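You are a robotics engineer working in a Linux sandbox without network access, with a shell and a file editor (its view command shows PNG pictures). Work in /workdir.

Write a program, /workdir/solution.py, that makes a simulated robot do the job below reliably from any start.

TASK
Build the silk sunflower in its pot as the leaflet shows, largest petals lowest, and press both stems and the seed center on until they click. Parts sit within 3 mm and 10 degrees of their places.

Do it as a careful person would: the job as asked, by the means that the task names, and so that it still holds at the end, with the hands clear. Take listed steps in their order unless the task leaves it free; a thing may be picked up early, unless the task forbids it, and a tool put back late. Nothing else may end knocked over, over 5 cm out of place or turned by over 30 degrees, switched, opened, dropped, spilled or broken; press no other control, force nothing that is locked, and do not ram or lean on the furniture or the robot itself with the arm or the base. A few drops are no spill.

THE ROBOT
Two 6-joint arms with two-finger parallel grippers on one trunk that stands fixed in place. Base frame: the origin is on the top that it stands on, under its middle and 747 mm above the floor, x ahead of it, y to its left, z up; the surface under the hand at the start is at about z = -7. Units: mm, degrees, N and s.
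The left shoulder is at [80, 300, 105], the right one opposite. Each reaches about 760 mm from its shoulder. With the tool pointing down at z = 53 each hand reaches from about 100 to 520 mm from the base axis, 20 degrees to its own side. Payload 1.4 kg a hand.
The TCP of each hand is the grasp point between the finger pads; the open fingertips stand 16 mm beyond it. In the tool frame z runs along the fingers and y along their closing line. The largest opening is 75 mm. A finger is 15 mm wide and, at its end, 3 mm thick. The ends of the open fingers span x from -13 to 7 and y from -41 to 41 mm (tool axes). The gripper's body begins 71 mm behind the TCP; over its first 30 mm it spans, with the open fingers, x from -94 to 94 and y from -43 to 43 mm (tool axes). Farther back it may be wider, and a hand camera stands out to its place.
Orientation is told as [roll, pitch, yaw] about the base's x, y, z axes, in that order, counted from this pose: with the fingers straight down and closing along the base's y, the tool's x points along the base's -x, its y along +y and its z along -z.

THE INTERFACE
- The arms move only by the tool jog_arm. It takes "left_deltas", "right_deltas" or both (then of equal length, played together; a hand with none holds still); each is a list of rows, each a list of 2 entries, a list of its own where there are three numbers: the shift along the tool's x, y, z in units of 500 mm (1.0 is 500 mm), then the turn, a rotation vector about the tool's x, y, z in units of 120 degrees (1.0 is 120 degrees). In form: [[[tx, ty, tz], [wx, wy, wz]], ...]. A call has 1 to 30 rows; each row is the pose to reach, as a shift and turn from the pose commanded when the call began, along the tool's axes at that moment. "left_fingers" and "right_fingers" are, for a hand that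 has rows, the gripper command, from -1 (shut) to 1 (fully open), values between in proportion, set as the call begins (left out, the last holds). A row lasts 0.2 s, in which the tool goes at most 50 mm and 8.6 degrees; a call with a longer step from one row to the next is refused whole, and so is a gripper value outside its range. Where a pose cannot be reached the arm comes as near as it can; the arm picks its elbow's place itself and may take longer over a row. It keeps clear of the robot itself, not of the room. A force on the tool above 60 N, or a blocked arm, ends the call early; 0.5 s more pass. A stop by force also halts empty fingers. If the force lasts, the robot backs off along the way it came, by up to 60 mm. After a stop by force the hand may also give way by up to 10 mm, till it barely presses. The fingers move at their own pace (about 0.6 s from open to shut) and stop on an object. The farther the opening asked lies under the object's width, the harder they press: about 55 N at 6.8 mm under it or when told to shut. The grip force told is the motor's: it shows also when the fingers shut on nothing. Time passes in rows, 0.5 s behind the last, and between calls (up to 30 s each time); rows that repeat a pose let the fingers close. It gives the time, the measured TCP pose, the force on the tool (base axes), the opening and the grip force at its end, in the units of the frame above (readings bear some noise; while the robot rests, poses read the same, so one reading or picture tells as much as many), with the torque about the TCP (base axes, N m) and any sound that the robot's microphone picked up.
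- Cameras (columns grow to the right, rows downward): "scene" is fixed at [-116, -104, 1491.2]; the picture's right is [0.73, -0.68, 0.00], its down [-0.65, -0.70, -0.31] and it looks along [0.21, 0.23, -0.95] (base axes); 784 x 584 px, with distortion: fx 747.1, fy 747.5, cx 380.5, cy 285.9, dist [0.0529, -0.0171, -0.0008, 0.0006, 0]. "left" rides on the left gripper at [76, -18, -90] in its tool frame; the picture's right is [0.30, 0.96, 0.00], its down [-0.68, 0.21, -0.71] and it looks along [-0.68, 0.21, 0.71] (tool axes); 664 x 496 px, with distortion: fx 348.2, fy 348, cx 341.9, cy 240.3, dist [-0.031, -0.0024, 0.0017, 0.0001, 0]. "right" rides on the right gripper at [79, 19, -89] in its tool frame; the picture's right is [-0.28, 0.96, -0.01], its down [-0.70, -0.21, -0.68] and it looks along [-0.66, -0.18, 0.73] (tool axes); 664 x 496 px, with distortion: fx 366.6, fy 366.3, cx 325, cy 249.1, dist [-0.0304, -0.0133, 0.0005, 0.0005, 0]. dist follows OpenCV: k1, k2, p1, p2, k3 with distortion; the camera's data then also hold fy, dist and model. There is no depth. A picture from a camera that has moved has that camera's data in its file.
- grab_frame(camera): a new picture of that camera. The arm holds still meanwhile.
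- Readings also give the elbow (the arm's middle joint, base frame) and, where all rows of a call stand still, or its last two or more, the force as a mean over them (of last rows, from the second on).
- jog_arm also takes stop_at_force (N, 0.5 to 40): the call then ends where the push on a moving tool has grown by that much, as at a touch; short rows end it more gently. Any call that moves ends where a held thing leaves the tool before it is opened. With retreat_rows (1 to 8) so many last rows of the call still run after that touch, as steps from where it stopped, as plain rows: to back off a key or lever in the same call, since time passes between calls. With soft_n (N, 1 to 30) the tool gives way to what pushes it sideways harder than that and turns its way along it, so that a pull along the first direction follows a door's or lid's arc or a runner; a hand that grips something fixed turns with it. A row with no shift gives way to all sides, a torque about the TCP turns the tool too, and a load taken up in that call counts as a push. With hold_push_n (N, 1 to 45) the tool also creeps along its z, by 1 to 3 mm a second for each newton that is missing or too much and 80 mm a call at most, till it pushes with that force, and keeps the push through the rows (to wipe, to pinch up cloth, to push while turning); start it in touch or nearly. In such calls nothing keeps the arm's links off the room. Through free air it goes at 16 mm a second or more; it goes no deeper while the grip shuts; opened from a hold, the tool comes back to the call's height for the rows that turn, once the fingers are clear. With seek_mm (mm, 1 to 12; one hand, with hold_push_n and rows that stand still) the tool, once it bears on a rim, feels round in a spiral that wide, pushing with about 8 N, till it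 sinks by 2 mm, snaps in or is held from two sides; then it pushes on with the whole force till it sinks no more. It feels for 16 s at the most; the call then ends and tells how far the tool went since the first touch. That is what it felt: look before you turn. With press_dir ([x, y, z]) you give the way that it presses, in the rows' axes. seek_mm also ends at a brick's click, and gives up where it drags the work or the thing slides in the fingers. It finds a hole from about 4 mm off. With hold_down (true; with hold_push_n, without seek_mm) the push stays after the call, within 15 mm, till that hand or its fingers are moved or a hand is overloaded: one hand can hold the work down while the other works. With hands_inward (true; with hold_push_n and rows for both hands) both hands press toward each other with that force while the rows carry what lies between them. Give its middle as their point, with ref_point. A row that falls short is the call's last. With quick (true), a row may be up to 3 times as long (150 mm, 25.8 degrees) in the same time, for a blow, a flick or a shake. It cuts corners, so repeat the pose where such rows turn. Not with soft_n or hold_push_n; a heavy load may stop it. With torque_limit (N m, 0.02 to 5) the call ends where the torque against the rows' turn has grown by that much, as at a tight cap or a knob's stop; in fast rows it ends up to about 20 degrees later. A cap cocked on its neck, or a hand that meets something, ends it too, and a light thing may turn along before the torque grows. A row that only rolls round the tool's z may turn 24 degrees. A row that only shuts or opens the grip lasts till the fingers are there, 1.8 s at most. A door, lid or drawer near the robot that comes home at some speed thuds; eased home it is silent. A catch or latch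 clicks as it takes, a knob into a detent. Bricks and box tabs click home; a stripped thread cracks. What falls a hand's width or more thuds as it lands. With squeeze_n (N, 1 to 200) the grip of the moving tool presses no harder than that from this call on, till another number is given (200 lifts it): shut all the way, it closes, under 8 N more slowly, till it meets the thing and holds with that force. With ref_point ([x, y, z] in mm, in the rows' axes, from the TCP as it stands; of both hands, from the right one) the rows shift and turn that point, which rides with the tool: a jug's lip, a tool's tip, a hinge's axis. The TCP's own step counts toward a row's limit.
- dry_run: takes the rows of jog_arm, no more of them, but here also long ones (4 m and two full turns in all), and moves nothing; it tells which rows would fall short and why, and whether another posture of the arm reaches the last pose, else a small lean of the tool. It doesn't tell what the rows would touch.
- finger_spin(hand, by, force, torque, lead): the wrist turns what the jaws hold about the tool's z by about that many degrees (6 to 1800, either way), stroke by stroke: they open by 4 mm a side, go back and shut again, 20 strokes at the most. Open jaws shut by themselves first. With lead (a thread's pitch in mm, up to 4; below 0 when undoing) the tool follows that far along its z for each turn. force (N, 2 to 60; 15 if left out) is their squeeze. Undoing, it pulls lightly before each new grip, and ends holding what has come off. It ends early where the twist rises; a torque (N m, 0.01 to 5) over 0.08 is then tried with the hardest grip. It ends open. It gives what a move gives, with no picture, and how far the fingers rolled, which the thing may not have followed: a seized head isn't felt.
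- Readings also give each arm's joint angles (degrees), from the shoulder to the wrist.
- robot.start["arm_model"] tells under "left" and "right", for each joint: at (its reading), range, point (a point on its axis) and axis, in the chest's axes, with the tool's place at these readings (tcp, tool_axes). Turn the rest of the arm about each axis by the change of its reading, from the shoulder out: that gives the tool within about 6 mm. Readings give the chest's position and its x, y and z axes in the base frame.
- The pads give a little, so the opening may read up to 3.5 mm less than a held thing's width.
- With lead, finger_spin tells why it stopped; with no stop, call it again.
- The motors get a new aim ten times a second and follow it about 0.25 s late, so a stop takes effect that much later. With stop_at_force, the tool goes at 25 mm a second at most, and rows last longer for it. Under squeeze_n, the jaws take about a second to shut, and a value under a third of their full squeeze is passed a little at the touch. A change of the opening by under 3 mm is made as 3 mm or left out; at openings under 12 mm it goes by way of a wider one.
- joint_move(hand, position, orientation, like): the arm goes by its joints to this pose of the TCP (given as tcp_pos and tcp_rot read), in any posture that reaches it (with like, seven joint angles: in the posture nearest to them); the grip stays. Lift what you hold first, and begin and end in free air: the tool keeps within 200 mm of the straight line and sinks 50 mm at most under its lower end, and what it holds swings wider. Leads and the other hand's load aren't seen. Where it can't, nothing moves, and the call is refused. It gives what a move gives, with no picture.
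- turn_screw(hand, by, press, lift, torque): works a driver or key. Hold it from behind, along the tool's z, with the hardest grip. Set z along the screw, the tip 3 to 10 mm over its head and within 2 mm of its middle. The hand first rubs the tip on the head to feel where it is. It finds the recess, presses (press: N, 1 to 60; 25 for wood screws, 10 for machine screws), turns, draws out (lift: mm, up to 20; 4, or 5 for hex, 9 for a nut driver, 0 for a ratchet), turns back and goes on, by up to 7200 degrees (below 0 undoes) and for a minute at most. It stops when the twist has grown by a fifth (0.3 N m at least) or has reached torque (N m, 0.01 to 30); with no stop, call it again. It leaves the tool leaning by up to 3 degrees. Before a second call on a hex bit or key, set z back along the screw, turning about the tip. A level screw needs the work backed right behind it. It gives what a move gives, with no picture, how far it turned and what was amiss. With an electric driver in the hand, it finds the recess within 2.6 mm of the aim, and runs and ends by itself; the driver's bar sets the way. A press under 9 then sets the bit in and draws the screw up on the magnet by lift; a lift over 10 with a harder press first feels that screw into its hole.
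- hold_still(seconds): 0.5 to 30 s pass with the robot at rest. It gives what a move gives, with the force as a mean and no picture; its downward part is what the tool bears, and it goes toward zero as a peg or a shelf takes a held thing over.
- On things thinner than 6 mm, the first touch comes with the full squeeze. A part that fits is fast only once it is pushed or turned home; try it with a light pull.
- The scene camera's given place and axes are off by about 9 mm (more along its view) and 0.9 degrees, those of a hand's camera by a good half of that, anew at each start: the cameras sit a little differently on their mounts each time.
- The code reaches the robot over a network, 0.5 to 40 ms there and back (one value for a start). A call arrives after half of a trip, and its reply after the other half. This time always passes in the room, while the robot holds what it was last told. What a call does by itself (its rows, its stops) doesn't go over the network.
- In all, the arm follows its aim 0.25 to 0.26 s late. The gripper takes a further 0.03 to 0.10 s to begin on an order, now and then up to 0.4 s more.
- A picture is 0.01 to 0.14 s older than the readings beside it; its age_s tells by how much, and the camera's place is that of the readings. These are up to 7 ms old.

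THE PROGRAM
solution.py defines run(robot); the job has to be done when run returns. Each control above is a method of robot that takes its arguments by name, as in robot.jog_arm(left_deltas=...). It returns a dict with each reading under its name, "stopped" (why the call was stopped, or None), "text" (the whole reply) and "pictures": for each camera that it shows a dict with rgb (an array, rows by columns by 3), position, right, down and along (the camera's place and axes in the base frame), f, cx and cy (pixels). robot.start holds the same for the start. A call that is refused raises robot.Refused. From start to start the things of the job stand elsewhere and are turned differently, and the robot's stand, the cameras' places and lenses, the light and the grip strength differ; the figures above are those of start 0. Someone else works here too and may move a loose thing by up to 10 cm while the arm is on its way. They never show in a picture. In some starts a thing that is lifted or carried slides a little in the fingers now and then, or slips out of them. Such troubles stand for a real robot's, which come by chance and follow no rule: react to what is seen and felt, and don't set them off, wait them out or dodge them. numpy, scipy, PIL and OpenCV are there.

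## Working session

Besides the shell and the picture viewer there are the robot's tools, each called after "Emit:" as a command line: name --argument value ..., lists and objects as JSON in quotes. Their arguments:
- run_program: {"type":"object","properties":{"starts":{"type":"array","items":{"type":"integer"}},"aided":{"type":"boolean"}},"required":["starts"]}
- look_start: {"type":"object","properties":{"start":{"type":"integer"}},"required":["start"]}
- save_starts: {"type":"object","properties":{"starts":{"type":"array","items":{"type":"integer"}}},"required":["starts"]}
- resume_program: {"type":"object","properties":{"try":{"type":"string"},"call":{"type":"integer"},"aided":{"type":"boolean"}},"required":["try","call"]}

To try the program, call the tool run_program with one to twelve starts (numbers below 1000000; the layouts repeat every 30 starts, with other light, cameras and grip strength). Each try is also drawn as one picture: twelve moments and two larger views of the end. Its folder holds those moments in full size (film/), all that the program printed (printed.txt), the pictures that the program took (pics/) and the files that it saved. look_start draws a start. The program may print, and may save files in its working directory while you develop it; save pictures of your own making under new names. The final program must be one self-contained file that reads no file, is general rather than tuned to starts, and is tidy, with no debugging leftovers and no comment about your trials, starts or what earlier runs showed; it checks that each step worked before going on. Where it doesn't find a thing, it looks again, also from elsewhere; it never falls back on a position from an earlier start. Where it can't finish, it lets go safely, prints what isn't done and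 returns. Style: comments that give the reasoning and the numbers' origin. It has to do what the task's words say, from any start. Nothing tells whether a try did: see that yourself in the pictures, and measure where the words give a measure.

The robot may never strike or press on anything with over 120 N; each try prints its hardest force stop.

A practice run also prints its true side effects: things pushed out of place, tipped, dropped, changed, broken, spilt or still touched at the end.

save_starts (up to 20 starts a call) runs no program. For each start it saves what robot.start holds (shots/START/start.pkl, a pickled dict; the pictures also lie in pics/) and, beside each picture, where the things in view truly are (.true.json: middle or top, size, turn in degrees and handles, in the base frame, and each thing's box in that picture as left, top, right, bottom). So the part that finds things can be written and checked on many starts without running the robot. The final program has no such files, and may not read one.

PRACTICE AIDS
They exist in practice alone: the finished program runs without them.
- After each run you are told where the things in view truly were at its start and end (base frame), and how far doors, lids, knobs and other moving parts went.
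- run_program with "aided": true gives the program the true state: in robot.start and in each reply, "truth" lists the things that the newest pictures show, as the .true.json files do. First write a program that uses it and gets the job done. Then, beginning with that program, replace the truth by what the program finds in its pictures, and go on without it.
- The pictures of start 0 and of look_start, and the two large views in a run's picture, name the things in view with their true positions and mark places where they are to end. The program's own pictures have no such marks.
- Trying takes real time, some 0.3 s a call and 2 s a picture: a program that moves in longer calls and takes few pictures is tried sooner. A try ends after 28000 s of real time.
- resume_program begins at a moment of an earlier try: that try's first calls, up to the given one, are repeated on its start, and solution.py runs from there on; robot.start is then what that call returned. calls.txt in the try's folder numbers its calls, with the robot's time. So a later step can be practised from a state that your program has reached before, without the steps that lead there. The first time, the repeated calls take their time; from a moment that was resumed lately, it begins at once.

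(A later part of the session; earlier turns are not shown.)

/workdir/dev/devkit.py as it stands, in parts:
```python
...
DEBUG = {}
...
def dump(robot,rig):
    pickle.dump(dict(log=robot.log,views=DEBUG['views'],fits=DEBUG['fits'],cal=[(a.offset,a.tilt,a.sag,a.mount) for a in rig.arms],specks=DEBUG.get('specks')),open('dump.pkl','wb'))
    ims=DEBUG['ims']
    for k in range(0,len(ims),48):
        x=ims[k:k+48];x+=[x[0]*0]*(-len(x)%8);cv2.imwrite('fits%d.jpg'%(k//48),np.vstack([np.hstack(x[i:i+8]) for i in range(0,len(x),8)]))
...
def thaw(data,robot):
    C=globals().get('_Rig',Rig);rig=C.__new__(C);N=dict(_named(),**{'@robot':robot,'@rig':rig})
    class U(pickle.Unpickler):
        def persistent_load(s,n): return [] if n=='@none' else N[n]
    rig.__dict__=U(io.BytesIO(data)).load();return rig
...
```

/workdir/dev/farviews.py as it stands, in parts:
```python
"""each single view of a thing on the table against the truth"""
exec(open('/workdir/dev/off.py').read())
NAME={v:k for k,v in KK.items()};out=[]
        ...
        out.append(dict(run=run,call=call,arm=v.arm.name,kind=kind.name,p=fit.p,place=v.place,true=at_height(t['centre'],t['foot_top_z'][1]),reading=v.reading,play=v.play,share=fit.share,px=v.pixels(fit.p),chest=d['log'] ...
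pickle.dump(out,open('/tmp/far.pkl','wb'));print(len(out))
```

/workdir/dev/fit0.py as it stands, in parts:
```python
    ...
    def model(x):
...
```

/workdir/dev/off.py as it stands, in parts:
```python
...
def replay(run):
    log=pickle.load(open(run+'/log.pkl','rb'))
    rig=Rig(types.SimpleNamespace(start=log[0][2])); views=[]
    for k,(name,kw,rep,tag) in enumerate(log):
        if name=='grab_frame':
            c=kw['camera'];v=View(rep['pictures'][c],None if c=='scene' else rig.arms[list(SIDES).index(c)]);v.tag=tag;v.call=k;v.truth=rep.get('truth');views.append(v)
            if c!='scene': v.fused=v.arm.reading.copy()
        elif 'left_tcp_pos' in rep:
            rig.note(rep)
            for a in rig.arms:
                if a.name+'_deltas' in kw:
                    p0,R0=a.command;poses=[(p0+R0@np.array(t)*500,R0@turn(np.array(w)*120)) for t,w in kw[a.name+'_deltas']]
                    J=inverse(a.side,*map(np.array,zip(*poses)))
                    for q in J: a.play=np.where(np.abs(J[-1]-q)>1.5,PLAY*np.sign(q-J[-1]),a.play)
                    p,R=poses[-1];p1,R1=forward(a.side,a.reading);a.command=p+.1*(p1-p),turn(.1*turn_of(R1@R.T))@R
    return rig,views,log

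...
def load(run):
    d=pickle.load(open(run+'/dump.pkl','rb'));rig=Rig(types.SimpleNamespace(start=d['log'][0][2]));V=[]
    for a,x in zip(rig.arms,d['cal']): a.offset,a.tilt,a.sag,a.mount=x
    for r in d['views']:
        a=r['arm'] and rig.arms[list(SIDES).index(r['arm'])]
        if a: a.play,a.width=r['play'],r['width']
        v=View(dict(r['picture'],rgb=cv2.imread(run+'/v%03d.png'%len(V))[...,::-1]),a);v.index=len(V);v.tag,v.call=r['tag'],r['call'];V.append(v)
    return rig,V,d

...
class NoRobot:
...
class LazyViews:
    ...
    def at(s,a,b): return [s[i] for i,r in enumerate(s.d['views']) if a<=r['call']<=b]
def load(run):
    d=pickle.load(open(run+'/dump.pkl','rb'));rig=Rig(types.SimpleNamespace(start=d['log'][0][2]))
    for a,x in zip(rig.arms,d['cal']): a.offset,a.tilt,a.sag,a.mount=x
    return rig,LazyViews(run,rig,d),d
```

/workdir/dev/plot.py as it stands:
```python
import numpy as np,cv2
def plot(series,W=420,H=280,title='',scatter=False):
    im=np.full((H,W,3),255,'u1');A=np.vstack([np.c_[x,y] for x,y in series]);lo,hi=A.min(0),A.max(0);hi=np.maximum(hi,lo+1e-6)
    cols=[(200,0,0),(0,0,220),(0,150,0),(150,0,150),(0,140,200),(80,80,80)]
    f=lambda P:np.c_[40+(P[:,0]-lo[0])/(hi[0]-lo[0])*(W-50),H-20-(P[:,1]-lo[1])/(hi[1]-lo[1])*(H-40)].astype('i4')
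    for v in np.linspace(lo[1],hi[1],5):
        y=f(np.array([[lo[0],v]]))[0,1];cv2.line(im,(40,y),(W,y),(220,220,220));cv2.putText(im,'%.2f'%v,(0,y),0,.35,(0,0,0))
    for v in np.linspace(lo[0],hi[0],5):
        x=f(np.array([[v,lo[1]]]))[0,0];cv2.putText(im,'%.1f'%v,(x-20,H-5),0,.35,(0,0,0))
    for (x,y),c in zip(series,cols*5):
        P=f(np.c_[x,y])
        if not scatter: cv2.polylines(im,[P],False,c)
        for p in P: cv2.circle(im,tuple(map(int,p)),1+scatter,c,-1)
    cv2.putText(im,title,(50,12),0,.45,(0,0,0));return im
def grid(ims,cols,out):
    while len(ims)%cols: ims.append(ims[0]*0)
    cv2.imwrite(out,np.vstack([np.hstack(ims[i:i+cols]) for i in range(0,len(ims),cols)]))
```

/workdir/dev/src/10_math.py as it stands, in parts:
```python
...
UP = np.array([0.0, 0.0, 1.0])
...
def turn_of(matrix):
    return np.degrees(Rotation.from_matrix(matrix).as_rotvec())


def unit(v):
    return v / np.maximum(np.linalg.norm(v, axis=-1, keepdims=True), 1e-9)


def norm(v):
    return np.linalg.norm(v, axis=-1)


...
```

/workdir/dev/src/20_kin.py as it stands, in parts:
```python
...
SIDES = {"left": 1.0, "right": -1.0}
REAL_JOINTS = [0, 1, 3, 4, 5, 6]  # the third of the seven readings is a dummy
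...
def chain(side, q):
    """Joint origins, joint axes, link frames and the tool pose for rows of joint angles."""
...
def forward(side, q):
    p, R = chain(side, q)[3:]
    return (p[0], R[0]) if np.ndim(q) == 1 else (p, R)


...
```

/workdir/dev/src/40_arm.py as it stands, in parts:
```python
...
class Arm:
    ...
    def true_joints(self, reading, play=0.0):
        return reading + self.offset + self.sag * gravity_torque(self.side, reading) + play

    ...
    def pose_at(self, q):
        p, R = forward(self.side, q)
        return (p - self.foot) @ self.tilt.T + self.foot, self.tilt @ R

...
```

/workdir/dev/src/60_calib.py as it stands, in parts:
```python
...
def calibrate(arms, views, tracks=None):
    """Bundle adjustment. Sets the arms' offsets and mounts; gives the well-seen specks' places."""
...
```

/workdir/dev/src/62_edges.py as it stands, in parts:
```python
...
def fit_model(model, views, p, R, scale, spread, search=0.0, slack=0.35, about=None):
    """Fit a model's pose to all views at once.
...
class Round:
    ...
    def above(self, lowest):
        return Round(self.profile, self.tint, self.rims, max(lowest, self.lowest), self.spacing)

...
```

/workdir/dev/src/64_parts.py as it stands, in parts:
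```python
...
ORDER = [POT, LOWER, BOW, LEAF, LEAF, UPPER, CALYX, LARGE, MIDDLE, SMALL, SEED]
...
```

```bash
cd /workdir && cat > /tmp/a.py <<'E'
exec(open('/workdir/dev/off.py').read())
F=pickle.load(open('/tmp/far.pkl','rb'))
for run in ('031_start29','031_start39'):
    rig,V,d=load('runs/'+run)
    for f in F:
        if run in f['run'] and f['arm']=='left':
            e=f['p']-f['true'];a=rig.arms[list(SIDES).index(f['arm'])]
            prev=[d['log'][k][2] for k in range(f['call']-1,0,-1) if 'left_tcp_pos' in d['log'][k][2]][0]
            p0,R0=forward(a.side,f['reading']);p1,R1=a.pose_at(a.true_joints(f['reading']))
            if f['reading'][1]>30: print(f['call'],f['kind'][:5],'q',f['reading'].round(0),'e',e.round(1),'true',f['true'].round(0),'dTCP',(p1-p0).round(0),'%.0f'%norm(p1-p0),'%.1f'%norm(turn_of(R1@R0.T)),'F',prev['left_force'])
E
python3 /tmp/a.py | cut -c1-190 | head -70
```

```text
135 pot q [ 41.  35.  65.  84.  90. -92.] e [18.1  4.9 -1.8] true [334. 105.  61.] dTCP [16. -8.  3.] 18 5.3 F [0.4, 1.0, 1.0]
440 upper q [41. 31. 74. 55. 92. 11.] e [19.9  5.6 -0.8] true [395.  11.  90.] dTCP [16. -6.  5.] 17 5.2 F [-2.7, 2.4, -1.4]
442 upper q [ 45.  38.  62.  80. 111.  85.] e [20.1  6.6 -0.6] true [395.  11.  90.] dTCP [15. -8.  2.] 17 4.8 F [0.1, 0.0, 1.5]
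537 calyx q [ 7. 46. 61. 48. 88.  2.] e [18.7  7.8  0.5] true [582. 227.   2.] dTCP [16.  5.  8.] 19 5.1 F [-8.3, 1.0, -1.2]
539 calyx q [ -1.  55.  44.  63.  58. -50.] e [12.5 -0.4  3.9] true [582. 227.   2.] dTCP [17.  8.  6.] 19 5.7 F [-2.2, -1.3, 0.4]
543 calyx q [  4.  50.  53.  54.  73. -24.] e [15.1  4.7  2.7] true [582. 227.   2.] dTCP [16.  6.  7.] 19 5.4 F [3.6, -0.1, -0.6]
545 calyx q [ 7. 45. 64. 47. 86. -2.] e [17.9  7.6  0.8] true [582. 227.   2.] dTCP [16.  5.  8.] 19 5.2 F [3.9, -0.4, 0.2]
108 lower q [ 47.  31.  69.  64. 100.  26.] e [15.4 -3.8  0.1] true [350.  47.  99.] dTCP [  8. -19.   3.] 21 8.4 F [1.7, -2.6, 1.3]
1182 calyx q [-8. 38. 73. 48. 90. -7.] e [18.6 -4.7 -1.9] true [528. 368.   8.] dTCP [16. -4.  6.] 18 8.0 F [-0.7, 0.4, 1.1]
1184 calyx q [ -6.  55.  43.  69. 110.  42.] e [10.4 -4.8  6.5] true [528. 368.   8.] dTCP [21. -3.  5.] 22 9.3 F [-1.7, -0.1, 0.0]
1186 calyx q [-7. 31. 84. 41. 91. -4.] e [17.4 -4.6 -1.1] true [528. 368.   8.] dTCP [16. -3.  7.] 18 8.1 F [4.1, -0.2, -0.3]
1204 calyx q [-7. 33. 79. 39. 90. -6.] e [17.8 -4.8 -1.2] true [532. 367.   8.] dTCP [15. -4.  9.] 18 8.1 F [-2.5, -0.1, 1.0]
1206 calyx q [ -1.  42.  71.  39. 113.  24.] e [18.1 -5.6 -1. ] true [532. 367.   8.] dTCP [17. -6.  9.] 20 9.4 F [-4.3, 1.3, -1.5]
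1208 calyx q [-7. 34. 82. 39. 91. -3.] e [17.9 -4.9 -1.8] true [532. 367.   8.] dTCP [16. -4.  8.] 18 8.2 F [-0.6, 0.6, -1.2]
1414 small q [-17.  58.  40.  46.  77. -21.] e [10.9 -5.3  7.6] true [608. 485.  10.] dTCP [13. -2.  9.] 16 7.2 F [-6.0, -2.4, -1.9]
1416 small q [ -9.  57.  42.  52. 130.  37.] e [10.9 -8.4  7.3] true [608. 485.  10.] dTCP [18. -2.  8.] 20 10.2 F [6.4, 1.7, 0.8]
1418 small q [-17.  48.  60.  38.  92.  -4.] e [15.2 -6.2  1.4] true [608. 485.  10.] dTCP [15. -2.  9.] 18 8.2 F [4.3, 0.5, -0.4]
1441 small q [-19.  58.  39.  50.  89.  -9.] e [10.1 -5.8  7.7] true [609. 489.  10.] dTCP [15. -1.  8.] 18 8.0 F [-5.2, -1.5, 0.6]
1443 small q [-11.  59.  38.  41. 109.  11.] e [10.3 -7.9  8.5] true [609. 489.  10.] dTCP [15. -4. 11.] 19 9.2 F [4.1, 1.2, 1.5]
1445 small q [-18.  47.  61.  37.  91.  -5.] e [15.9 -6.4  0.8] true [609. 489.  10.] dTCP [15. -2.  9.] 18 8.2 F [6.1, 1.0, 0.4]
1485 small q [-17.  59.  37.  48. 100.   7.] e [10.  -6.8  8.9] true [609. 489.  10.] dTCP [16. -2.  9.] 19 8.7 F [5.4, 3.4, 1.6]
1487 small q [-23.  51.  56.  40.  54. -43.] e [15.7 -4.7  0.9] true [609. 489.  10.] dTCP [10.  0.  8.] 13 5.5 F [5.4, 2.2, 1.0]
1489 small q [-18.  48.  61.  36.  91.  -6.] e [15.5 -6.8  1.1] true [609. 489.  10.] dTCP [15. -2.  9.] 18 8.1 F [5.3, 2.2, 1.0]
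1585 small q [-20.  58.  42.  44.  87.  -9.] e [11.9 -5.6  6.3] true [619. 493.  11.] dTCP [15. -1.  9.] 17 7.9 F [-5.9, -2.6, -1.0]
1587 small q [-11.  58.  44.  39. 102.   5.] e [12.4 -7.1  7.1] true [619. 493.  11.] dTCP [15. -4. 11.] 19 8.8 F [-7.9, -0.9, -2.3]
1589 small q [-18.  52.  53.  40.  92.  -5.] e [14.7 -6.1  2.5] true [619. 493.  11.] dTCP [15. -2.  9.] 18 8.2 F [9.3, 2.3, 0.5]
1721 small q [-18.  55.  46.  39.  88.  -9.] e [12.5 -6.4  6.2] true [627. 496.  11.] dTCP [14. -2. 10.] 18 8.0 F [-4.0, -0.4, 0.8]
1723 small q [-12.  64.  33.  52. 124.  34.] e [ 7.9 -8.8 10.7] true [627. 496.  11.] dTCP [18. -2.  9.] 20 9.9 F [-5.5, 0.0, -0.6]
1725 small q [-18.  46.  62.  31.  91.  -4.] e [16.6 -6.5  0.3] true [627. 496.  11.] dTCP [14. -2. 11.] 18 8.2 F [-0.5, -0.6, 1.1]
```

```bash
cd /workdir && cat > /tmp/a.py <<'E'
exec(open('/workdir/dev/off.py').read())
F=pickle.load(open('/tmp/far2.pkl','rb'));print(F[0].keys())
cal={}
for f in sorted(F,key=lambda f:(f['run'],f['arm'],f['reading'][2])):
    if f['reading'][2]<52:
        if f['run'] not in cal: cal[f['run']]=pickle.load(open(f['run']+'/dump.pkl','rb'))['cal']
        off=cal[f['run']][list(SIDES).index(f['arm'])][0]
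        e=f.get('e',f.get('err'));ray=unit(f['p']-f['place']);side=unit(np.cross(ray,UP));upv=np.cross(side,ray)
        print(f['run'][5:],f['call'],f['arm'][0],f['kind'][:5],'off4 %.1f'%off[3],'q',f['reading'].round(0),'e ray %.1f side %.1f up %.1f'%(e@ray,e@side,e@upv),'elev %.0f'%np.degrees(np.arcsin(-ray[2])),'sh %.2f'%f['share'])
E
python3 /tmp/a.py | cut -c1-150 | head -90
```

```text
dict_keys(['run', 'call', 'arm', 'kind', 'p', 'place', 'true', 'reading', 'play', 'share', 'px', 'chest', 'chestp', 'other', 'e', 'g'])
029_start12 832 l small off4 0.5 q [-15.  57.  42.  45.  69. -30.] e ray 0.8 side -0.1 up -2.6 elev 30 sh 0.96
029_start12 834 l small off4 0.5 q [-7. 52. 52. 47. 92. -1.] e ray 1.4 side -1.4 up -1.5 elev 30 sh 1.00
029_start13 429 l upper off4 1.5 q [ 50.  53.  40.  80. 111.  76.] e ray -0.6 side -0.6 up -1.0 elev 11 sh 0.97Traceback (most recent call last):
  File "/tmp/a.py", line 9, in <module>
    print(f['run'][5:],f['call'],f['arm'][0],f['kind'][:5],'off4 %.1f'%off[3],'q',f['reading'].round(0),'e ray %.1f side %.1f up %.1f'%(e@ray,e@side,e@upv),'elev %.0f'%np.degrees(np.arcsin(-ray[2])),'sh %.2f'%f['share'])
                                                                                                                                        ~^~~~
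ValueError: matmul: Input operand 0 does not have enough dimensions (has 0, gufunc core with signature (n?,k),(k,m?)->(n?,m?) requires 1)
```

```bash
cd /workdir && sed -i "s/if f\['reading'\]\[2\]<52:/if f['reading'][2]<52 and 'e' in f:/" /tmp/a.py && python3 /tmp/a.py | cut -c1-150 | head -70
```

```text
dict_keys(['run', 'call', 'arm', 'kind', 'p', 'place', 'true', 'reading', 'play', 'share', 'px', 'chest', 'chestp', 'other', 'e', 'g'])
029_start12 832 l small off4 0.5 q [-15.  57.  42.  45.  69. -30.] e ray 0.8 side -0.1 up -2.6 elev 30 sh 0.96
029_start12 834 l small off4 0.5 q [-7. 52. 52. 47. 92. -1.] e ray 1.4 side -1.4 up -1.5 elev 30 sh 1.00
029_start13 429 l upper off4 1.5 q [ 50.  53.  40.  80. 111.  76.] e ray -0.6 side -0.6 up -1.0 elev 11 sh 0.97
029_start20 678 l calyx off4 1.6 q [-18.  57.  39.  47.  86.  -7.] e ray 0.8 side 4.0 up 3.7 elev 34 sh 0.97
029_start24 710 r middl off4 -3.0 q [ 41.  58.  43.  39. 119.  28.] e ray 0.0 side -0.1 up -3.1 elev 19 sh 0.92
029_start24 712 r middl off4 -3.0 q [ 40.  57.  48.  31. 104.  13.] e ray -0.0 side -0.3 up -2.6 elev 15 sh 0.87
029_start24 708 r middl off4 -3.0 q [34. 54. 49. 35. 92.  2.] e ray -0.3 side -0.8 up -1.8 elev 24 sh 0.94
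029_start26 566 r large off4 0.5 q [56. 52. 46. 56. 94. 12.] e ray -0.0 side 0.2 up 0.1 elev 42 sh 0.99
029_start27 561 l calyx off4 0.9 q [19. 55. 42. 43. 97. 12.] e ray 0.0 side 0.2 up 1.1 elev 38 sh 0.94
029_start27 208 l seed  off4 0.9 q [ 79.  53.  42.  75. 103.  62.] e ray -0.1 side 0.6 up -0.4 elev 56 sh 0.90
029_start3 397 l lower off4 3.5 q [ 80.  42.  36.  75. 101.  27.] e ray -1.7 side 0.9 up 4.7 elev 34 sh 0.94
029_start3 480 l upper off4 3.5 q [ 41.  52.  39.  62.  55. -54.] e ray -2.7 side 0.8 up -0.3 elev 15 sh 0.97
029_start3 478 l upper off4 3.5 q [48. 50. 47. 54. 95. 14.] e ray -0.3 side -1.2 up -1.0 elev 14 sh 0.93
029_start3 399 l lower off4 3.5 q [ 64.  42.  48.  62.  50. -56.] e ray 0.8 side -0.0 up 3.8 elev 13 sh 0.94
029_start5 724 l small off4 -1.0 q [-20.  58.  38.  40. 106.  15.] e ray -1.0 side 1.2 up -3.0 elev 24 sh 0.96
029_start5 722 l small off4 -1.0 q [-31.  58.  42.  35.  86.  -4.] e ray -0.8 side 2.6 up -1.6 elev 25 sh 0.98
029_start5 726 l small off4 -1.0 q [-27.  58.  42.  36.  92.   2.] e ray -1.3 side 2.5 up -2.3 elev 23 sh 0.97
030_start1 695 l middl off4 2.3 q [-18.  58.  39.  65.  97.  30.] e ray 1.5 side 0.7 up 0.4 elev 38 sh 0.91
030_start1 613 r large off4 1.3 q [ 61.  53.  50.  39.  79. -15.] e ray 0.0 side -2.1 up 1.4 elev 24 sh 0.90
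030_start16 562 l calyx off4 -2.8 q [-27.  53.  50.  57.  93.   1.] e ray -3.4 side 4.3 up 0.3 elev 39 sh 0.89
030_start16 564 l calyx off4 -2.8 q [-33.  52.  50.  59.  70. -42.] e ray -1.1 side 3.3 up 4.3 elev 38 sh 0.90
030_start16 817 l small off4 -2.8 q [-44.  51.  50.  66.  85. -26.] e ray -3.9 side 4.1 up 0.7 elev 45 sh 0.92
030_start16 819 l small off4 -2.8 q [-45.  50.  52.  79.  88. -90.] e ray -2.5 side 2.2 up 3.8 elev 53 sh 0.96
030_start16 212 r lower off4 1.8 q [ 67.  48.  40.  74. 107.  54.] e ray -0.8 side 0.3 up -0.4 elev 14 sh 0.94
030_start16 293 r lower off4 1.8 q [75. 36. 45. 79. 83. -8.] e ray 0.3 side 0.8 up -2.6 elev 31 sh 1.00
030_start17 816 l seed  off4 -1.1 q [ 75.  55.  39.  51. 113.  33.] e ray 0.0 side -0.6 up -0.0 elev 30 sh 0.99
030_start17 814 l seed  off4 -1.1 q [65. 54. 41. 53. 91.  6.] e ray -0.2 side -0.9 up 0.2 elev 42 sh 1.00
030_start17 751 l small off4 -1.1 q [-27.  54.  44.  48.  92.   4.] e ray 0.6 side 0.4 up -0.8 elev 40 sh 0.99
030_start17 818 l seed  off4 -1.1 q [67. 51. 52. 49. 86. -2.] e ray -1.1 side -0.8 up -0.5 elev 28 sh 0.98
030_start18 565 l calyx off4 0.5 q [ -6.  59.  34.  81. 111.  76.] e ray -0.6 side 0.1 up -0.4 elev 46 sh 0.95
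030_start18 832 l seed  off4 0.5 q [75. 53. 41. 62. 86. -4.] e ray -0.9 side -0.9 up -0.9 elev 39 sh 0.97
030_start18 563 l calyx off4 0.5 q [-8. 56. 42. 63. 93.  9.] e ray -0.1 side 0.9 up -0.0 elev 44 sh 0.90
030_start2 652 l calyx off4 1.8 q [ -5.  56.  47.  38. 113.  29.] e ray 0.8 side 0.6 up -4.3 elev 26 sh 0.86
030_start2 650 l calyx off4 1.8 q [-11.  55.  48.  47.  87.  -5.] e ray 3.1 side 0.4 up -0.7 elev 35 sh 0.93
030_start24 704 r middl off4 -3.0 q [35. 59. 41. 37. 86. -3.] e ray 1.1 side -0.9 up -1.5 elev 21 sh 0.93
030_start24 702 r middl off4 -3.0 q [ 42.  58.  44.  27. 104.  10.] e ray 2.1 side -0.9 up -0.0 elev 20 sh 0.89
031_start14 498 l calyx off4 1.4 q [-25.  56.  39.  52.  99.  17.] e ray -1.0 side 0.8 up 0.9 elev 38 sh 0.93
031_start14 500 l calyx off4 1.4 q [-34.  56.  41.  50.  84.  -7.] e ray -1.2 side 0.7 up 1.0 elev 34 sh 0.95
031_start14 712 l small off4 1.4 q [-64.  55.  41.  55. 104.  28.] e ray -0.4 side 0.7 up -0.5 elev 34 sh 0.90
031_start23 522 l calyx off4 -1.0 q [-22.  61.  40.  45.  57. -41.] e ray 0.3 side 0.4 up 2.7 elev 17 sh 0.97
031_start23 520 l calyx off4 -1.0 q [-12.  54.  44.  50.  94.   2.] e ray 0.7 side 1.8 up 0.6 elev 38 sh 0.95
031_start24 703 r middl off4 -3.0 q [38. 59. 40. 38. 95.  5.] e ray -0.2 side -0.4 up -1.7 elev 23 sh 0.92
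031_start24 851 r seed  off4 -3.0 q [-52.  54.  42.  76.  64. -71.] e ray -0.8 side 1.0 up 0.9 elev 41 sh 0.95
031_start24 701 r middl off4 -3.0 q [ 43.  57.  52.  19. 105.  11.] e ray -0.4 side 0.6 up -3.0 elev 11 sh 0.91
031_start24 699 r middl off4 -3.0 q [36. 54. 52. 26. 92.  1.] e ray -0.6 side -0.5 up -2.6 elev 21 sh 0.92
031_start29 539 l calyx off4 -4.6 q [ -1.  55.  44.  63.  58. -50.] e ray -5.1 side -10.4 up 1.8 elev 29 sh 0.97
031_start36 1145 r lower off4 1.3 q [78. 33. 50. 71. 92. 10.] e ray -3.1 side 0.6 up 3.9 elev 37 sh 0.95
031_start39 1723 l small off4 -5.0 q [-12.  64.  33.  52. 124.  34.] e ray 7.9 side -11.1 up -8.1 elev 15 sh 0.86
031_start39 1485 l small off4 -5.0 q [-17.  59.  37.  48. 100.   7.] e ray 6.3 side -5.1 up -9.9 elev 35 sh 0.92
031_start39 1443 l small off4 -5.0 q [-11.  59.  38.  41. 109.  11.] e ray 7.0 side -7.8 up -6.9 elev 30 sh 0.90
031_start39 1441 l small off4 -5.0 q [-19.  58.  39.  50.  89.  -9.] e ray 5.3 side -3.5 up -10.0 elev 32 sh 0.97
031_start39 1414 l small off4 -5.0 q [-17.  58.  40.  46.  77. -21.] e ray 5.4 side -3.3 up -9.2 elev 36 sh 0.95
031_start39 1416 l small off4 -5.0 q [ -9.  57.  42.  52. 130.  37.] e ray 6.3 side -7.2 up -6.3 elev 23 sh 0.92
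031_start39 1585 l small off4 -5.0 q [-20.  58.  42.  44.  87.  -9.] e ray 3.8 side -3.8 up -7.9 elev 26 sh 0.92
031_start39 1184 l calyx off4 -5.0 q [ -6.  55.  43.  69. 110.  42.] e ray 6.7 side -7.5 up -1.5 elev 44 sh 0.89
031_start39 1587 l small off4 -5.0 q [-11.  58.  44.  39. 102.   5.] e ray 5.2 side -6.3 up -5.8 elev 21 sh 0.82
031_start39 1721 l small off4 -5.0 q [-18.  55.  46.  39.  88.  -9.] e ray 4.3 side -3.5 up -7.2 elev 29 sh 0.94
031_start40 452 r lower off4 -1.0 q [ 45.  44.  38.  77.  52. -60.] e ray -1.3 side -0.7 up 3.5 elev 25 sh 0.96
031_start50 525 l calyx off4 1.6 q [-21.  57.  48.  32.  74. -21.] e ray 0.3 side 2.1 up 2.5 elev 20 sh 0.99
```

```bash
cd /workdir && cat > /tmp/b.py <<'E'
exec(open('/workdir/dev/off.py').read())
rig,V,d=load('runs/031_start39')
cal=[v for v in V.at(0,80) if v.arm][:32]
extra=[v for c in (1182,1184,1186,1206,1414,1416,1418,1443,1485,1487,1587,1723) for v in V.at(c,c)]
calibrate(rig.arms,cal+extra)
for a in rig.arms: print(a.offset.round(2))
for i,v in enumerate(cal+extra):
    if v.arm.name=='left': m=DEBUG['which']==i;print(v.call,v.reading.round(0),DEBUG['wobble'][i].round(2),m.sum(),np.median(DEBUG['err'][m]).round(2) if m.any() else '')
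E
time python3 /tmp/b.py
```

```text
[ 0.48  0.48  0.13 -4.97  1.11  6.63]
[-0.55 -0.19 -0.06 -3.34  0.06  0.22]
7 [  8. -20. 107.  75.  44. -77.] [-0.02  0.01 -0.01 -0.01 -0.01  0.01] 292 0.23
9 [  2. -28. 122.  47.  81. -25.] [-0.01  0.02  0.   -0.01  0.03 -0.05] 226 0.27
11 [ 35.  -7. 113.  27.  95.  15.] [-0.04 -0.01 -0.    0.01  0.04 -0.04] 372 0.22
13 [ 27.  -1.  96.  47.  64. -19.] [-0.03  0.   -0.03 -0.02 -0.02  0.02] 329 0.23
15 [ 28.   0.  81.  77.  87. -71.] [ 0.01  0.05  0.02  0.   -0.03  0.03] 261 0.26
17 [ 41.  14.  67.  71.  78. -36.] [-0.04  0.02  0.01  0.    0.05  0.05] 347 0.25
19 [26. 14. 61. 73. 88. 31.] [ 0.02 -0.   -0.05 -0.02 -0.04  0.  ] 416 0.19
21 [ -1.   8.  60.  72.  66. -33.] [ 0.01 -0.04 -0.    0.02  0.04 -0.05] 321 0.24
23 [ 50. -19.  80.  71.  93.  -2.] [ 0.04 -0.02 -0.02 -0.05 -0.19  0.3 ] 417 0.24
25 [ 53. -11. 100.  79.  82.  46.] [-0.01 -0.03 -0.04 -0.03 -0.26  0.02] 124 0.32
27 [ 62.  -9.  97.  63. 130.  39.] [ 0.01 -0.01 -0.03 -0.02  0.13 -0.16] 384 0.21
29 [ 62.  -1.  92.  69. 108. 106.] [ 0.25 -0.01 -0.02 -0.03 -0.07  0.02] 268 0.31
31 [ 61.   7.  91.  43.  98. -19.] [ 0.   -0.01  0.05  0.04  0.01 -0.  ] 350 0.24
33 [67. 26. 61. 81. 99. -5.] [-0.01  0.03  0.07  0.03 -0.06  0.1 ] 263 0.23
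35 [ 62.  28.  54.  80. 123.  33.] [ 0.03 -0.01  0.03  0.1   0.02 -0.01] 375 0.22
37 [ 68.  27.  61.  74. 123.  78.] [-0.01 -0.    0.02  0.04  0.13 -0.03] 397 0.24
1182 [-8. 38. 73. 48. 90. -7.] [0. 0. 0. 0. 0. 0.] 0 
1184 [ -6.  55.  43.  69. 110.  42.] [0. 0. 0. 0. 0. 0.] 0 
1186 [-7. 31. 84. 41. 91. -4.] [0. 0. 0. 0. 0. 0.] 0 
1206 [ -1.  42.  71.  39. 113.  24.] [0. 0. 0. 0. 0. 0.] 0 
1414 [-17.  58.  40.  46.  77. -21.] [ 0.1   0.77  0.   -0.01 -0.01  0.45] 25 0.29
1416 [ -9.  57.  42.  52. 130.  37.] [0. 0. 0. 0. 0. 0.] 0 
1418 [-17.  48.  60.  38.  92.  -4.] [ 0.    0.02  0.01  0.01 -0.   -0.01] 7 0.32
1443 [-11.  59.  38.  41. 109.  11.] [0. 0. 0. 0. 0. 0.] 0 
1485 [-17.  59.  37.  48. 100.   7.] [-0.01  0.86  0.01  0.01  0.   -0.  ] 4 0.1
1487 [-23.  51.  56.  40.  54. -43.] [ 0.01 -0.01 -0.01  0.01 -0.   -0.01] 82 0.15
1587 [-11.  58.  44.  39. 102.   5.] [0. 0. 0. 0. 0. 0.] 0 
1723 [-12.  64.  33.  52. 124.  34.] [0. 0. 0. 0. 0. 0.] 0 
real	0m16.057s
user	0m27.030s
sys	0m1.426s
```

```bash
cd /workdir && cat > /tmp/a.py <<'E'
exec(open('/workdir/dev/off.py').read())
F=pickle.load(open('/tmp/far2.pkl','rb'))
def moment(side,q):
    origins, axes, _, _, R = chain(side, q)
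    ms=[(1.4, origins[0, 1:3].mean(0)), (1.0, origins[0, 2:4].mean(0)),(0.5, origins[0, 4]), (0.9, origins[0, 4] + R[0] @ [5.0, 0.0, 70.0])]
    return sum(m*p for m,p in ms)*9.8e-3
for run in sorted({f['run'] for f in F}):
    G=[f for f in F if f['run']==run];e0=np.median([f['p']-f['true'] for f in G],0);L=[]
    for f in G:
        s=SIDES[f['arm']];M=moment(s,f['reading'])+moment(-s,np.array(f['other'])[REAL_JOINTS])
        L.append((M[0],(f['p']-f['true']-e0)[2],moment(-s,np.array(f['other'])[REAL_JOINTS])[0]))
    L.sort();print(run[5:],e0.round(0),'other %.1f'%L[-1][2],' '.join('%.1f:%+.0f'%x[:2] for x in L[-7:]))
E
python3 /tmp/a.py
```

```text
029_start12 [-3.  0.  2.] other 3.0 12.3:-0 12.6:+0 13.9:+0 14.4:-0 17.4:+1 17.7:+2 18.0:+2
029_start13 [-10.  -4.   2.] other 3.2 13.2:-0 13.2:+1 14.0:-1 15.3:-0 15.3:+1 15.5:+0 15.6:-1
029_start20 [-8.  0.  2.] other 3.1 10.4:+1 10.9:-1 12.2:-1 12.9:-0 17.6:-4 17.8:-4 18.0:-4
029_start24 [5. 8. 0.] other 3.9 13.6:-3 15.1:-1 16.3:+0 16.4:-1 16.4:-1 16.5:+0 16.9:+0
029_start26 [ 3. -4.  3.] other 3.1 13.7:+1 14.6:+1 16.2:+1 16.2:-0 16.8:-0 16.9:+0 17.1:+0
029_start27 [0. 4. 1.] other 3.1 12.8:+1 13.8:+2 15.5:+1 16.0:+1 17.1:+0 17.6:-0 18.0:+1
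029_start3 [ 8. 11.  3.] other 2.9 12.2:+0 12.3:+1 12.8:+2 13.1:+4 13.1:+0 13.5:+1 14.3:+3
029_start5 [ 4. -3. -1.] other 3.1 11.3:+1 11.5:-0 11.8:+1 11.9:-1 16.8:-2 17.2:-2 17.8:-1
030_start1 [-11.   2.   2.] other 3.0 13.4:-1 13.6:-0 14.2:-0 14.4:+1 14.8:-0 15.8:+0 17.3:+1
030_start15 [-5.  8.  2.] other 3.0 13.5:+2 13.7:+1 13.9:+1 15.2:+1 15.3:+0 15.6:+1 16.3:+1
030_start16 [ 2. -6. -2.] other 3.1 12.6:+1 13.4:+2 13.5:-5 14.0:-5 15.0:-6 15.8:-5 16.3:-5
030_start17 [-1.  2. -0.] other 3.1 12.3:-0 12.7:+0 13.0:-0 13.0:+0 15.5:+1 15.6:+0 16.7:+0
030_start18 [-5. -1.  0.] other 3.4 11.7:+1 13.3:+1 14.2:-0 15.4:-1 16.6:-0 17.9:-0 18.1:-0
030_start2 [-9.  4.  5.] other 3.1 12.1:-0 13.5:-0 13.9:-0 14.8:-1 17.1:+1 17.9:+1 18.4:-0
030_start20 [-7.  0.  1.] other 3.1 11.7:-1 11.8:-0 12.1:-1 13.0:-1 17.7:-4 18.0:-5 18.6:-5
030_start21 [7. 2. 1.] other 2.9 13.9:+0 14.4:-0 15.0:-0 15.0:+0 15.5:+3 16.8:+3 17.0:+2
030_start24 [10.  9. -1.] other 3.7 13.4:-1 14.9:-0 16.0:+1 16.2:+1 16.3:+1 16.7:+0 16.9:+1
031_start14 [-9.  0.  1.] other 3.1 11.8:-0 12.2:+1 12.6:+1 13.0:-0 16.1:-1 16.1:-0 16.9:-1
031_start22 [-4. 13.  1.] other 2.9 11.0:-2 11.7:-2 11.9:-1 12.4:-1 12.8:+1 13.3:+1 14.6:+1
031_start23 [ 3. -1.  0.] other 3.0 13.0:-0 13.3:+0 13.4:+0 13.7:-1 17.3:-1 17.7:-1 17.7:-2
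031_start24 [ 5.  8. -0.] other 3.7 13.6:-2 14.9:-0 15.9:-0 16.0:-1 16.2:+0 16.5:+0 16.6:+0
031_start29 [18.  5. -1.] other 3.1 13.2:+1 14.2:-0 14.6:+0 16.9:+2 17.1:+2 17.5:+4 17.7:+5
031_start33 [ 8. 10.  2.] other 3.9 13.4:+3 13.4:+2 13.8:+3 14.2:+1 14.4:+0 14.6:+2 14.8:+1
031_start36 [-10.  -1.   2.] other 5.2 9.7:+1 9.8:+0 9.9:+1 10.2:-1 10.5:+0 11.2:-0 11.7:-0
031_start39 [16. -5. -0.] other 3.1 17.7:+8 17.8:+7 17.8:+9 17.8:+6 18.2:+9 18.3:+7 18.4:+11
031_start40 [ 5. -1.  1.] other 3.2 13.3:+0 13.7:+1 13.7:-2 14.6:+1 15.1:+1 15.5:+1 16.1:+0
031_start50 [-8.  0.  2.] other 3.1 14.1:-0 14.2:-0 14.5:-1 15.3:-2 17.6:-3 17.6:-3 17.7:-4
031_start56 [ 1. -3.  2.] other 3.2 9.5:+1 9.6:-0 9.6:+0 10.8:+1 16.5:+2 16.8:+1 17.7:+1
```

```bash
cd /workdir && cat dev/src/62_edges.py | sed -n 95,191p; cat > /tmp/c.py <<'E'
exec(open('/workdir/dev/off.py').read())
out=[]
for run in sorted(glob.glob('runs/03[01]*')+glob.glob('runs/029*')):
    rig,V,d=load(run);S=pickle.load(open(run+'/snaps.pkl','rb'))
    for f in d['fits']:
        call,ids,p,R,scale,spread,a,k,profile,lowest=f
        if list(spread[:3])!=[.8,.8,.3]: continue
        try: r=thaw(S[max(c for c in S if c<=call)],NoRobot())
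        except Exception as e: continue
        kind=ORDER[max(len(r.flower),1)]
        if kind.model.profile.shape!=profile.shape or not np.allclose(kind.model.profile,profile): continue
        v=V[ids[-1]];m=kind.model.above(lowest)
        A=fit_model(m,[v],p,R,scale,spread,3.5);B=fit_model(m,[v],p,R,scale,[8,8,8,.2,.2,0,0],10.)
        ray=unit(p-v.place);out.append((run[5:],call,kind.name,v.reading[2],A.share,B.share,(B.p-A.p)@ray,norm(A.p-p),norm(B.p-p)))
pickle.dump(out,open('/tmp/conf.pkl','wb'))
for n in sorted({o[2] for o in out}):
    L=[o for o in out if o[2]==n and o[5]>.7];x=np.array([o[6] for o in L]);print(n,len(L),'of',sum(o[2]==n for o in out),'med %.1f'%np.median(x),'pct',np.percentile(x,[2,16,84,98]).round(1))
    for o in L:
        if abs(o[6]-np.median(x))>2.5: print('     %s %d q3 %.0f shares %.2f %.2f along %.1f moved %.1f %.1f'%(o[0],o[1],*o[3:]))
E
time python3 /tmp/c.py
```

```text
    `spread` is how far the guess may be off: three shifts (mm), three turns about its own axes
    (degrees), and the scale. `about` gives another pivot for the turns and other axes for the shifts.
    `search` (mm) first slides the drawing over each picture.
    `slack` (mm) is how far each picture may be off on its own, for the play in the gears.
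    """
    pivot, axes = about or (p, np.eye(3))

    def pose(x):
        turned = R @ turn(x[3:6])
        return pivot + axes @ x[:3] + turned @ R.T @ (p - pivot), turned * (scale + x[6])

    # Behind the pose come, for each view: its shift, and how much blur swells or shrinks things.
    zooms = [view.zoom(p) for view in views]
    spreads = np.r_[np.maximum(spread, 1e-4), np.ravel([[slack * z + 1e-3] * 2 + [0.3] * 2 for z in zooms])]
    x = np.zeros(len(spreads))
    for reach in (4.0, 3.0, 2.0, 2.0, 1.5):
        rows, misfits, weights, shares, hits = [], [], [], [], 0
        here = pose(x)
        for k, view in enumerate(views):
            groups = [edges.keep(view.shows(here[0] + edges.points @ here[1].T))
                      for edges in model.edges(np.linalg.solve(here[1], view.place - here[0]))]
            groups = [edges for edges in groups if len(edges.points)]
            drawn = [(*edges.drawn(view, *here), edges.tint) for edges in groups]
            own = slice(7 + 4 * k, 11 + 4 * k)
            shift = best_shift(view, drawn, search * zooms[k]) if search and drawn else x[own][:2]
            seen = []
            for edges, (pixels, normals, tint) in zip(groups, drawn):
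                way, strength = nearest_edges(view, pixels + shift, normals, tint, reach)
                slope = np.zeros((len(way), len(x)))
                for i in range(7):
                    nudged = pose(x + 1e-3 * np.eye(len(x))[i])
                    slope[:, i] = ((view.pixels(nudged[0] + edges.points @ nudged[1].T) - pixels) * normals).sum(1) * 1e3
                slope[:, own] = np.c_[normals, np.tile([tint is dark, tint is not dark], (len(way), 1))]
                misfit = way + normals @ shift - slope[:, own] @ x[own]
                rows.append(slope)
                misfits.append(misfit)
                weights.append(np.clip((strength - 0.15) / 0.35, 0, 1))
                seen.append((strength > 0.25) & (np.abs(misfit) < 0.9))
            shares.append(sum(map(np.sum, seen)) / max(sum(map(len, seen)), 30))
            hits += sum(map(np.sum, seen))
        if not rows:
            return Fit(p, R, scale)
        slope, misfit, weight = np.vstack(rows), np.concatenate(misfits), np.concatenate(weights)
        change, tolerance = np.zeros(len(x)), np.geomspace(30 if search else reach, 0.35 * reach, 6)
        for limit in tolerance:
            # Neighbouring points share their errors, so each counts as good to about a pixel.
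            w = weight / (1 + ((misfit - slope @ change) / limit) ** 2) ** 2
            normal = slope.T @ (w[:, None] * slope) + np.diag(spreads ** -2.0)
            change = np.linalg.solve(normal, slope.T @ (w * misfit) - x / spreads ** 2)
        x, search = x + change, 0.0
    DEBUG.update(fitx=x)
    return Fit(pose(x)[0], R @ turn(x[3:6]), scale + x[6], shares, hits)


class Round:
    """A turned part: its profile as (radius, height) from the middle of its top, downward."""

    def __init__(self, profile, tint, rims=(), lowest=-np.inf, spacing=1.0):
        self.profile, self.tint, self.spacing = np.array(profile, float), tint, spacing
        self.rims = rims  # circles on its top: radius, height, tint of the inner side, arc (degrees)
        self.lowest = lowest  # the outline is not looked for below this height

    def above(self, lowest):
        return Round(self.profile, self.tint, self.rims, max(lowest, self.lowest), self.spacing)

    def covers(self, eye, points):
        """Whether the lines from the eye through the points meet the part."""
        tall = np.diff(self.profile[:, 1]) < 0
        (r0, z0), (r1, z1) = self.profile[:-1][tall].T, self.profile[1:][tall].T
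        rays = points - eye
        run = rays[:, None, :2] / np.where(np.abs(rays[:, 2]) < 1e-3, 1e-3, rays[:, 2])[:, None, None]
        start, change = eye[:2] + run * (z0 - eye[2])[:, None], run * (z1 - z0)[:, None]
        a, b = (change ** 2).sum(2) - (r1 - r0) ** 2, (start * change).sum(2) - r0 * (r1 - r0)
        c, u = (start ** 2).sum(2) - r0 ** 2, np.clip(-b / np.maximum(a, 1e-9), 0, 1)
        return (np.minimum(np.minimum(c, a + 2 * b + c), (a * u + 2 * b) * u + c) < 0).any(1)

    def circle(self, eye, radius, z, arc=(0, 180)):
        angles = np.linspace(-180, 180, max(int(6.3 * radius / self.spacing), 30), endpoint=False)
        angles = angles[(np.abs(angles) >= arc[0]) & (np.abs(angles) <= arc[1])] + bearing_of(eye)
        return radius * level(angles) + z * UP, level(angles + 90), level(angles)

    def edges(self, eye):
        parts = [self.circle(eye, r, z)[:2] for r, z in self.profile]
        for (r0, z0), (r1, z1) in zip(self.profile, self.profile[1:]):
            if z0 - z1 > 3:
                cosine = (r0 + (r1 - r0) * (eye[2] - z0) / (z1 - z0)) / max(norm(eye[:2]), 1e-3)
                shares = np.linspace(0, 1, int((z0 - z1) / self.spacing) + 2)[1:-1, None]
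                for sign in (1, -1) if abs(cosine) < 1 else ():
                    out = level(bearing_of(eye) + sign * np.degrees(np.arccos(cosine)))
                    top, bottom = r0 * out + z0 * UP, r1 * out + z1 * UP
                    parts.append((top + shares * (bottom - top), np.tile(unit(bottom - top), (len(shares), 1))))
        points, tangents = (np.vstack(column) for column in zip(*parts))
        across = unit(np.cross(tangents, points - eye))
        one, other = self.covers(eye, points + 0.1 * across), self.covers(eye, points - 0.1 * across)
        outline = Edges(points, tangents, np.where(one[:, None], -across, across), self.tint)
        return ([outline.keep((one != other) & (points[:, 2] > self.lowest))]
                + [Edges(*self.circle(eye, r, z, arc), tint) for r, z, tint, arc in self.rims if eye[2] > z + 5])
bow 33 of 34 med 0.1 pct [-1.4 -0.7  1.2  1.7]
calyx 32 of 48 med 0.3 pct [-1.2 -0.5  1.7  8.9]
     030_start15 673 q3 103 shares 0.34 0.95 along 7.9 moved 2.7 10.3
     030_start20 810 q3 127 shares 0.69 0.71 along 2.9 moved 1.1 2.7
     031_start29 545 q3 64 shares 0.77 0.93 along 6.4 moved 1.0 6.3
     031_start39 1186 q3 84 shares 0.77 0.89 along 10.6 moved 1.6 10.0
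large petal ring 27 of 27 med -0.4 pct [-1.5 -1.2  0.1  0.7]
leaf 56 of 57 med 0.0 pct [-3.7 -0.7  0.7  1.5]
     031_start36 445 q3 133 shares 0.92 0.93 along -4.2 moved 0.8 4.5
     031_start36 1071 q3 135 shares 0.95 0.95 along -4.0 moved 0.3 4.2
lower stem 28 of 28 med -0.0 pct [-1.4 -0.6  0.6  1.3]
middle petal ring 24 of 24 med 0.3 pct [-2.3 -1.1  1.   2.8]
     030_start16 754 q3 140 shares 0.69 0.70 along 3.9 moved 0.3 4.2
     031_start50 667 q3 110 shares 0.89 0.95 along -2.5 moved 0.9 2.3
seed center 24 of 24 med 0.2 pct [-0.6 -0.1  0.7  1.2]
small petal ring 29 of 29 med -1.4 pct [-3.4 -2.2  1.  10.1]
     031_start39 1418 q3 60 shares 0.81 0.95 along 6.3 moved 3.0 6.0
     031_start39 1445 q3 61 shares 0.70 0.94 along 8.9 moved 3.5 8.3
     031_start39 1489 q3 61 shares 0.89 0.93 along 1.9 moved 3.4 4.1
     031_start39 1589 q3 53 shares 0.88 0.94 along 3.8 moved 2.2 3.8
     031_start39 1725 q3 62 shares 0.26 0.93 along 11.7 moved 1.3 12.3
upper stem 28 of 28 med -0.2 pct [-1.4 -0.6  0.2  0.5]
real	0m24.822s
user	0m23.818s
sys	0m0.555s
```

```bash
cd /workdir && grep -v "fit#\|spot v" runs/031_start36/notes.txt | cut -c1-150 | head -120
```

```text
@72
lower stem right score 7.6 lean 20 yaw 70
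@193
   entered (0, 0) [-0.7 -0.5 -6.1] 217
   down [-0.8 -0.3  0.2] [1.5 5.9 7. ] clicks 0 234
   press 4.0 [1.8 3.  8.2] 0
   press 7.0 [0.8 2.  7.8] 0
   press 10.0 [ 0.4  2.4 10.7] 0
   press 13.0 [-1.7 -2.6 11. ] 0
   press 16.0 [-0.3 -2.  14.1] 0
   press 19.0 [ 1.2 -1.  18.6] 0
   press 22.0 [-0.6 -1.6 22.2] 0
   press 25.0 [-0.3 -3.4 22.3] 0
   press 28.0 [ 0.   0.9 26.9] 0
   press 31.0 [-0.1 -1.5 28.2] 0
   [245] ['heard: snap']
   press 34.0 [-0.4 -3.3 32.5] 1
@248
lower stem: 0.0 mm high, 0 degrees askew, leans 0 252
The lower stem is on.
@252
bow right score 6.4 lean 30 yaw 6
@270
   entered (0, 0) [ 0.1 -0.2 -5.3] 294
   entered (0, 0) [ 0.5  0.  -4.9] 302
   down [-2.   0.7  0.9] [1.7 0.9 8.3] clicks 0 334
@338
bow: 0.6 mm high, 1 degrees askew, leans 2 342
The bow is on.
@342
leaf left score 4.5 lean 10 yaw 398
@367
   entered (0, 0) [-0.   0.2 -6.5] 395
   entered (0, 0) [ 0.2  0.7 -5.4] 408
   down [0.8 0.3 0.4] [ 1.3 -0.1  7.2] clicks 0 425
@429
leaf: 1.3 mm high, 1 degrees askew, leans 5 433
The leaf is on.
@433
leaf right score 1.1 lean -24 yaw 343
@457
The leaf has slid in the fingers.
   blocked (0, 0) [-1.1  0.7  1.5] 488
   entered (1.5, 0) [ 1.1 -1.1 -4.9] 513
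   blocked (0, 0) [-0.8  1.1  0.5] 531
   blocked (1.5, 0) [-0.  -0.2 -0.6] 560
   blocked (-1.5, 0) [-3.   1.6  0.2] 589
   blocked (0, 1.5) [-0.1  1.4 -0.8] 614
   blocked (0, -1.5) [-1.  -1.1  2.7] 626
   blocked (3, 0) [ 2.2 -1.2  3.8] 650
   blocked (-3, 0) [-3.3  1.4 -0.1] 679
Trouble: the leaf does not go on 683
@684
   blocked (0, 0) [-0.6  0.5  0.4] 718
   entered (1.5, 0) [ 1.3 -0.8 -4.7] 739
   blocked (0, 0) [-1.   0.7 -1.2] 753
   blocked (1.5, 0) [ 1.2 -0.3 -1.4] 774
   blocked (-1.5, 0) [-1.9  0.8 -0.3] 799
   blocked (0, 1.5) [-0.3  1.6 -1.3] 824
   blocked (0, -1.5) [-0.8 -1.1  3.5] 835
   blocked (3, 0) [ 1.9 -1.   3.1] 855
   blocked (-3, 0) [-2.2  1.8  3.1] 868
Trouble: the leaf does not go on 871
@872
   blocked (0, 0) [-0.4  0.8  1. ] 901
   entered (1.5, 0) [ 1.1 -1.3 -5.1] 915
   blocked (0, 0) [-1.3  0.6 -0.6] 930
   blocked (1.5, 0) [ 0.5 -0.3 -1.1] 952
   blocked (-1.5, 0) [-1.4  2.4  0.4] 969
   blocked (0, 1.5) [ 0.5  1.9 -1.1] 990
   blocked (0, -1.5) [-0.8 -1.   1.9] 1002
   blocked (3, 0) [ 1.4 -1.6  2.1] 1022
   blocked (-3, 0) [-2.4  2.1  2.4] 1039
Trouble: the leaf does not go on 1042
@1043
@1056
Trouble: the right arm has no grip on the leaf 1064
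@1064
leaf right score 1.7 lean -24 yaw 341
@1083
   entered (0, 0) [-0.2 -1.  -7.7] 1102
   entered (0, 0) [-0.5  0.2 -5.4] 1129
   down [-0.7  0.5  0.2] [3.3 3.8 4.3] clicks 0 1139
@1143
leaf: 2.4 mm high, 3 degrees askew, leans 6 1147
The leaf is on.
@1147
upper stem right score 3.1 lean 35 yaw 90
@1177
   entered (0, 0) [-0.4 -1.1 -5. ] 1200
   down [-0.6 -0.   0.6] [0.7 2.2 7.5] clicks 0 1229
   press 4.0 [ 0.2 -1.9  4.5] 0
   press 7.0 [-0.7  1.2  8.7] 0
   press 10.0 [-0.5 -1.4 10.1] 0
   press 13.0 [-0.1  0.8 13.8] 0
   press 16.0 [-0.4  0.1 16.8] 0
   press 19.0 [ 0.8 -0.2 17.6] 0
   press 22.0 [-0.1  0.3 22.6] 0
   press 25.0 [-1.4 -4.8 20.9] 0
   press 28.0 [ 0.2 -4.2 25.9] 0
   press 31.0 [ 0.  -2.9 30.8] 0
   [1240] ['heard: snap']
   press 34.0 [-0.9 -6.2 30.5] 1
   [1242] ["right hand out of reach, approached as far as the arm can: row 1 (row 1: the arm can't take that pose from this posture; short by 0.0 mm a
Trouble: the right arm fell short (out of reach) 1242
@1243
   [1245] ['stopped in row 5 (right hand): the held thing left the tool; the commanded pose is now the measured one']
Trouble: the right arm fell short (stopped in row 5 (right hand): the held thing left the tool; the commanded pose is now the measured one) 1245
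The upper stem has slipped out of the fingers.
@1247
Trouble: the lower stem is not where it was 1249
@1249
@1251
Trouble: the lower stem is not where it was 1257
@1257
@1259
Trouble: the lower stem is not where it was 1263
@1263
@1265
Trouble: the lower stem is not where it was 1271
```

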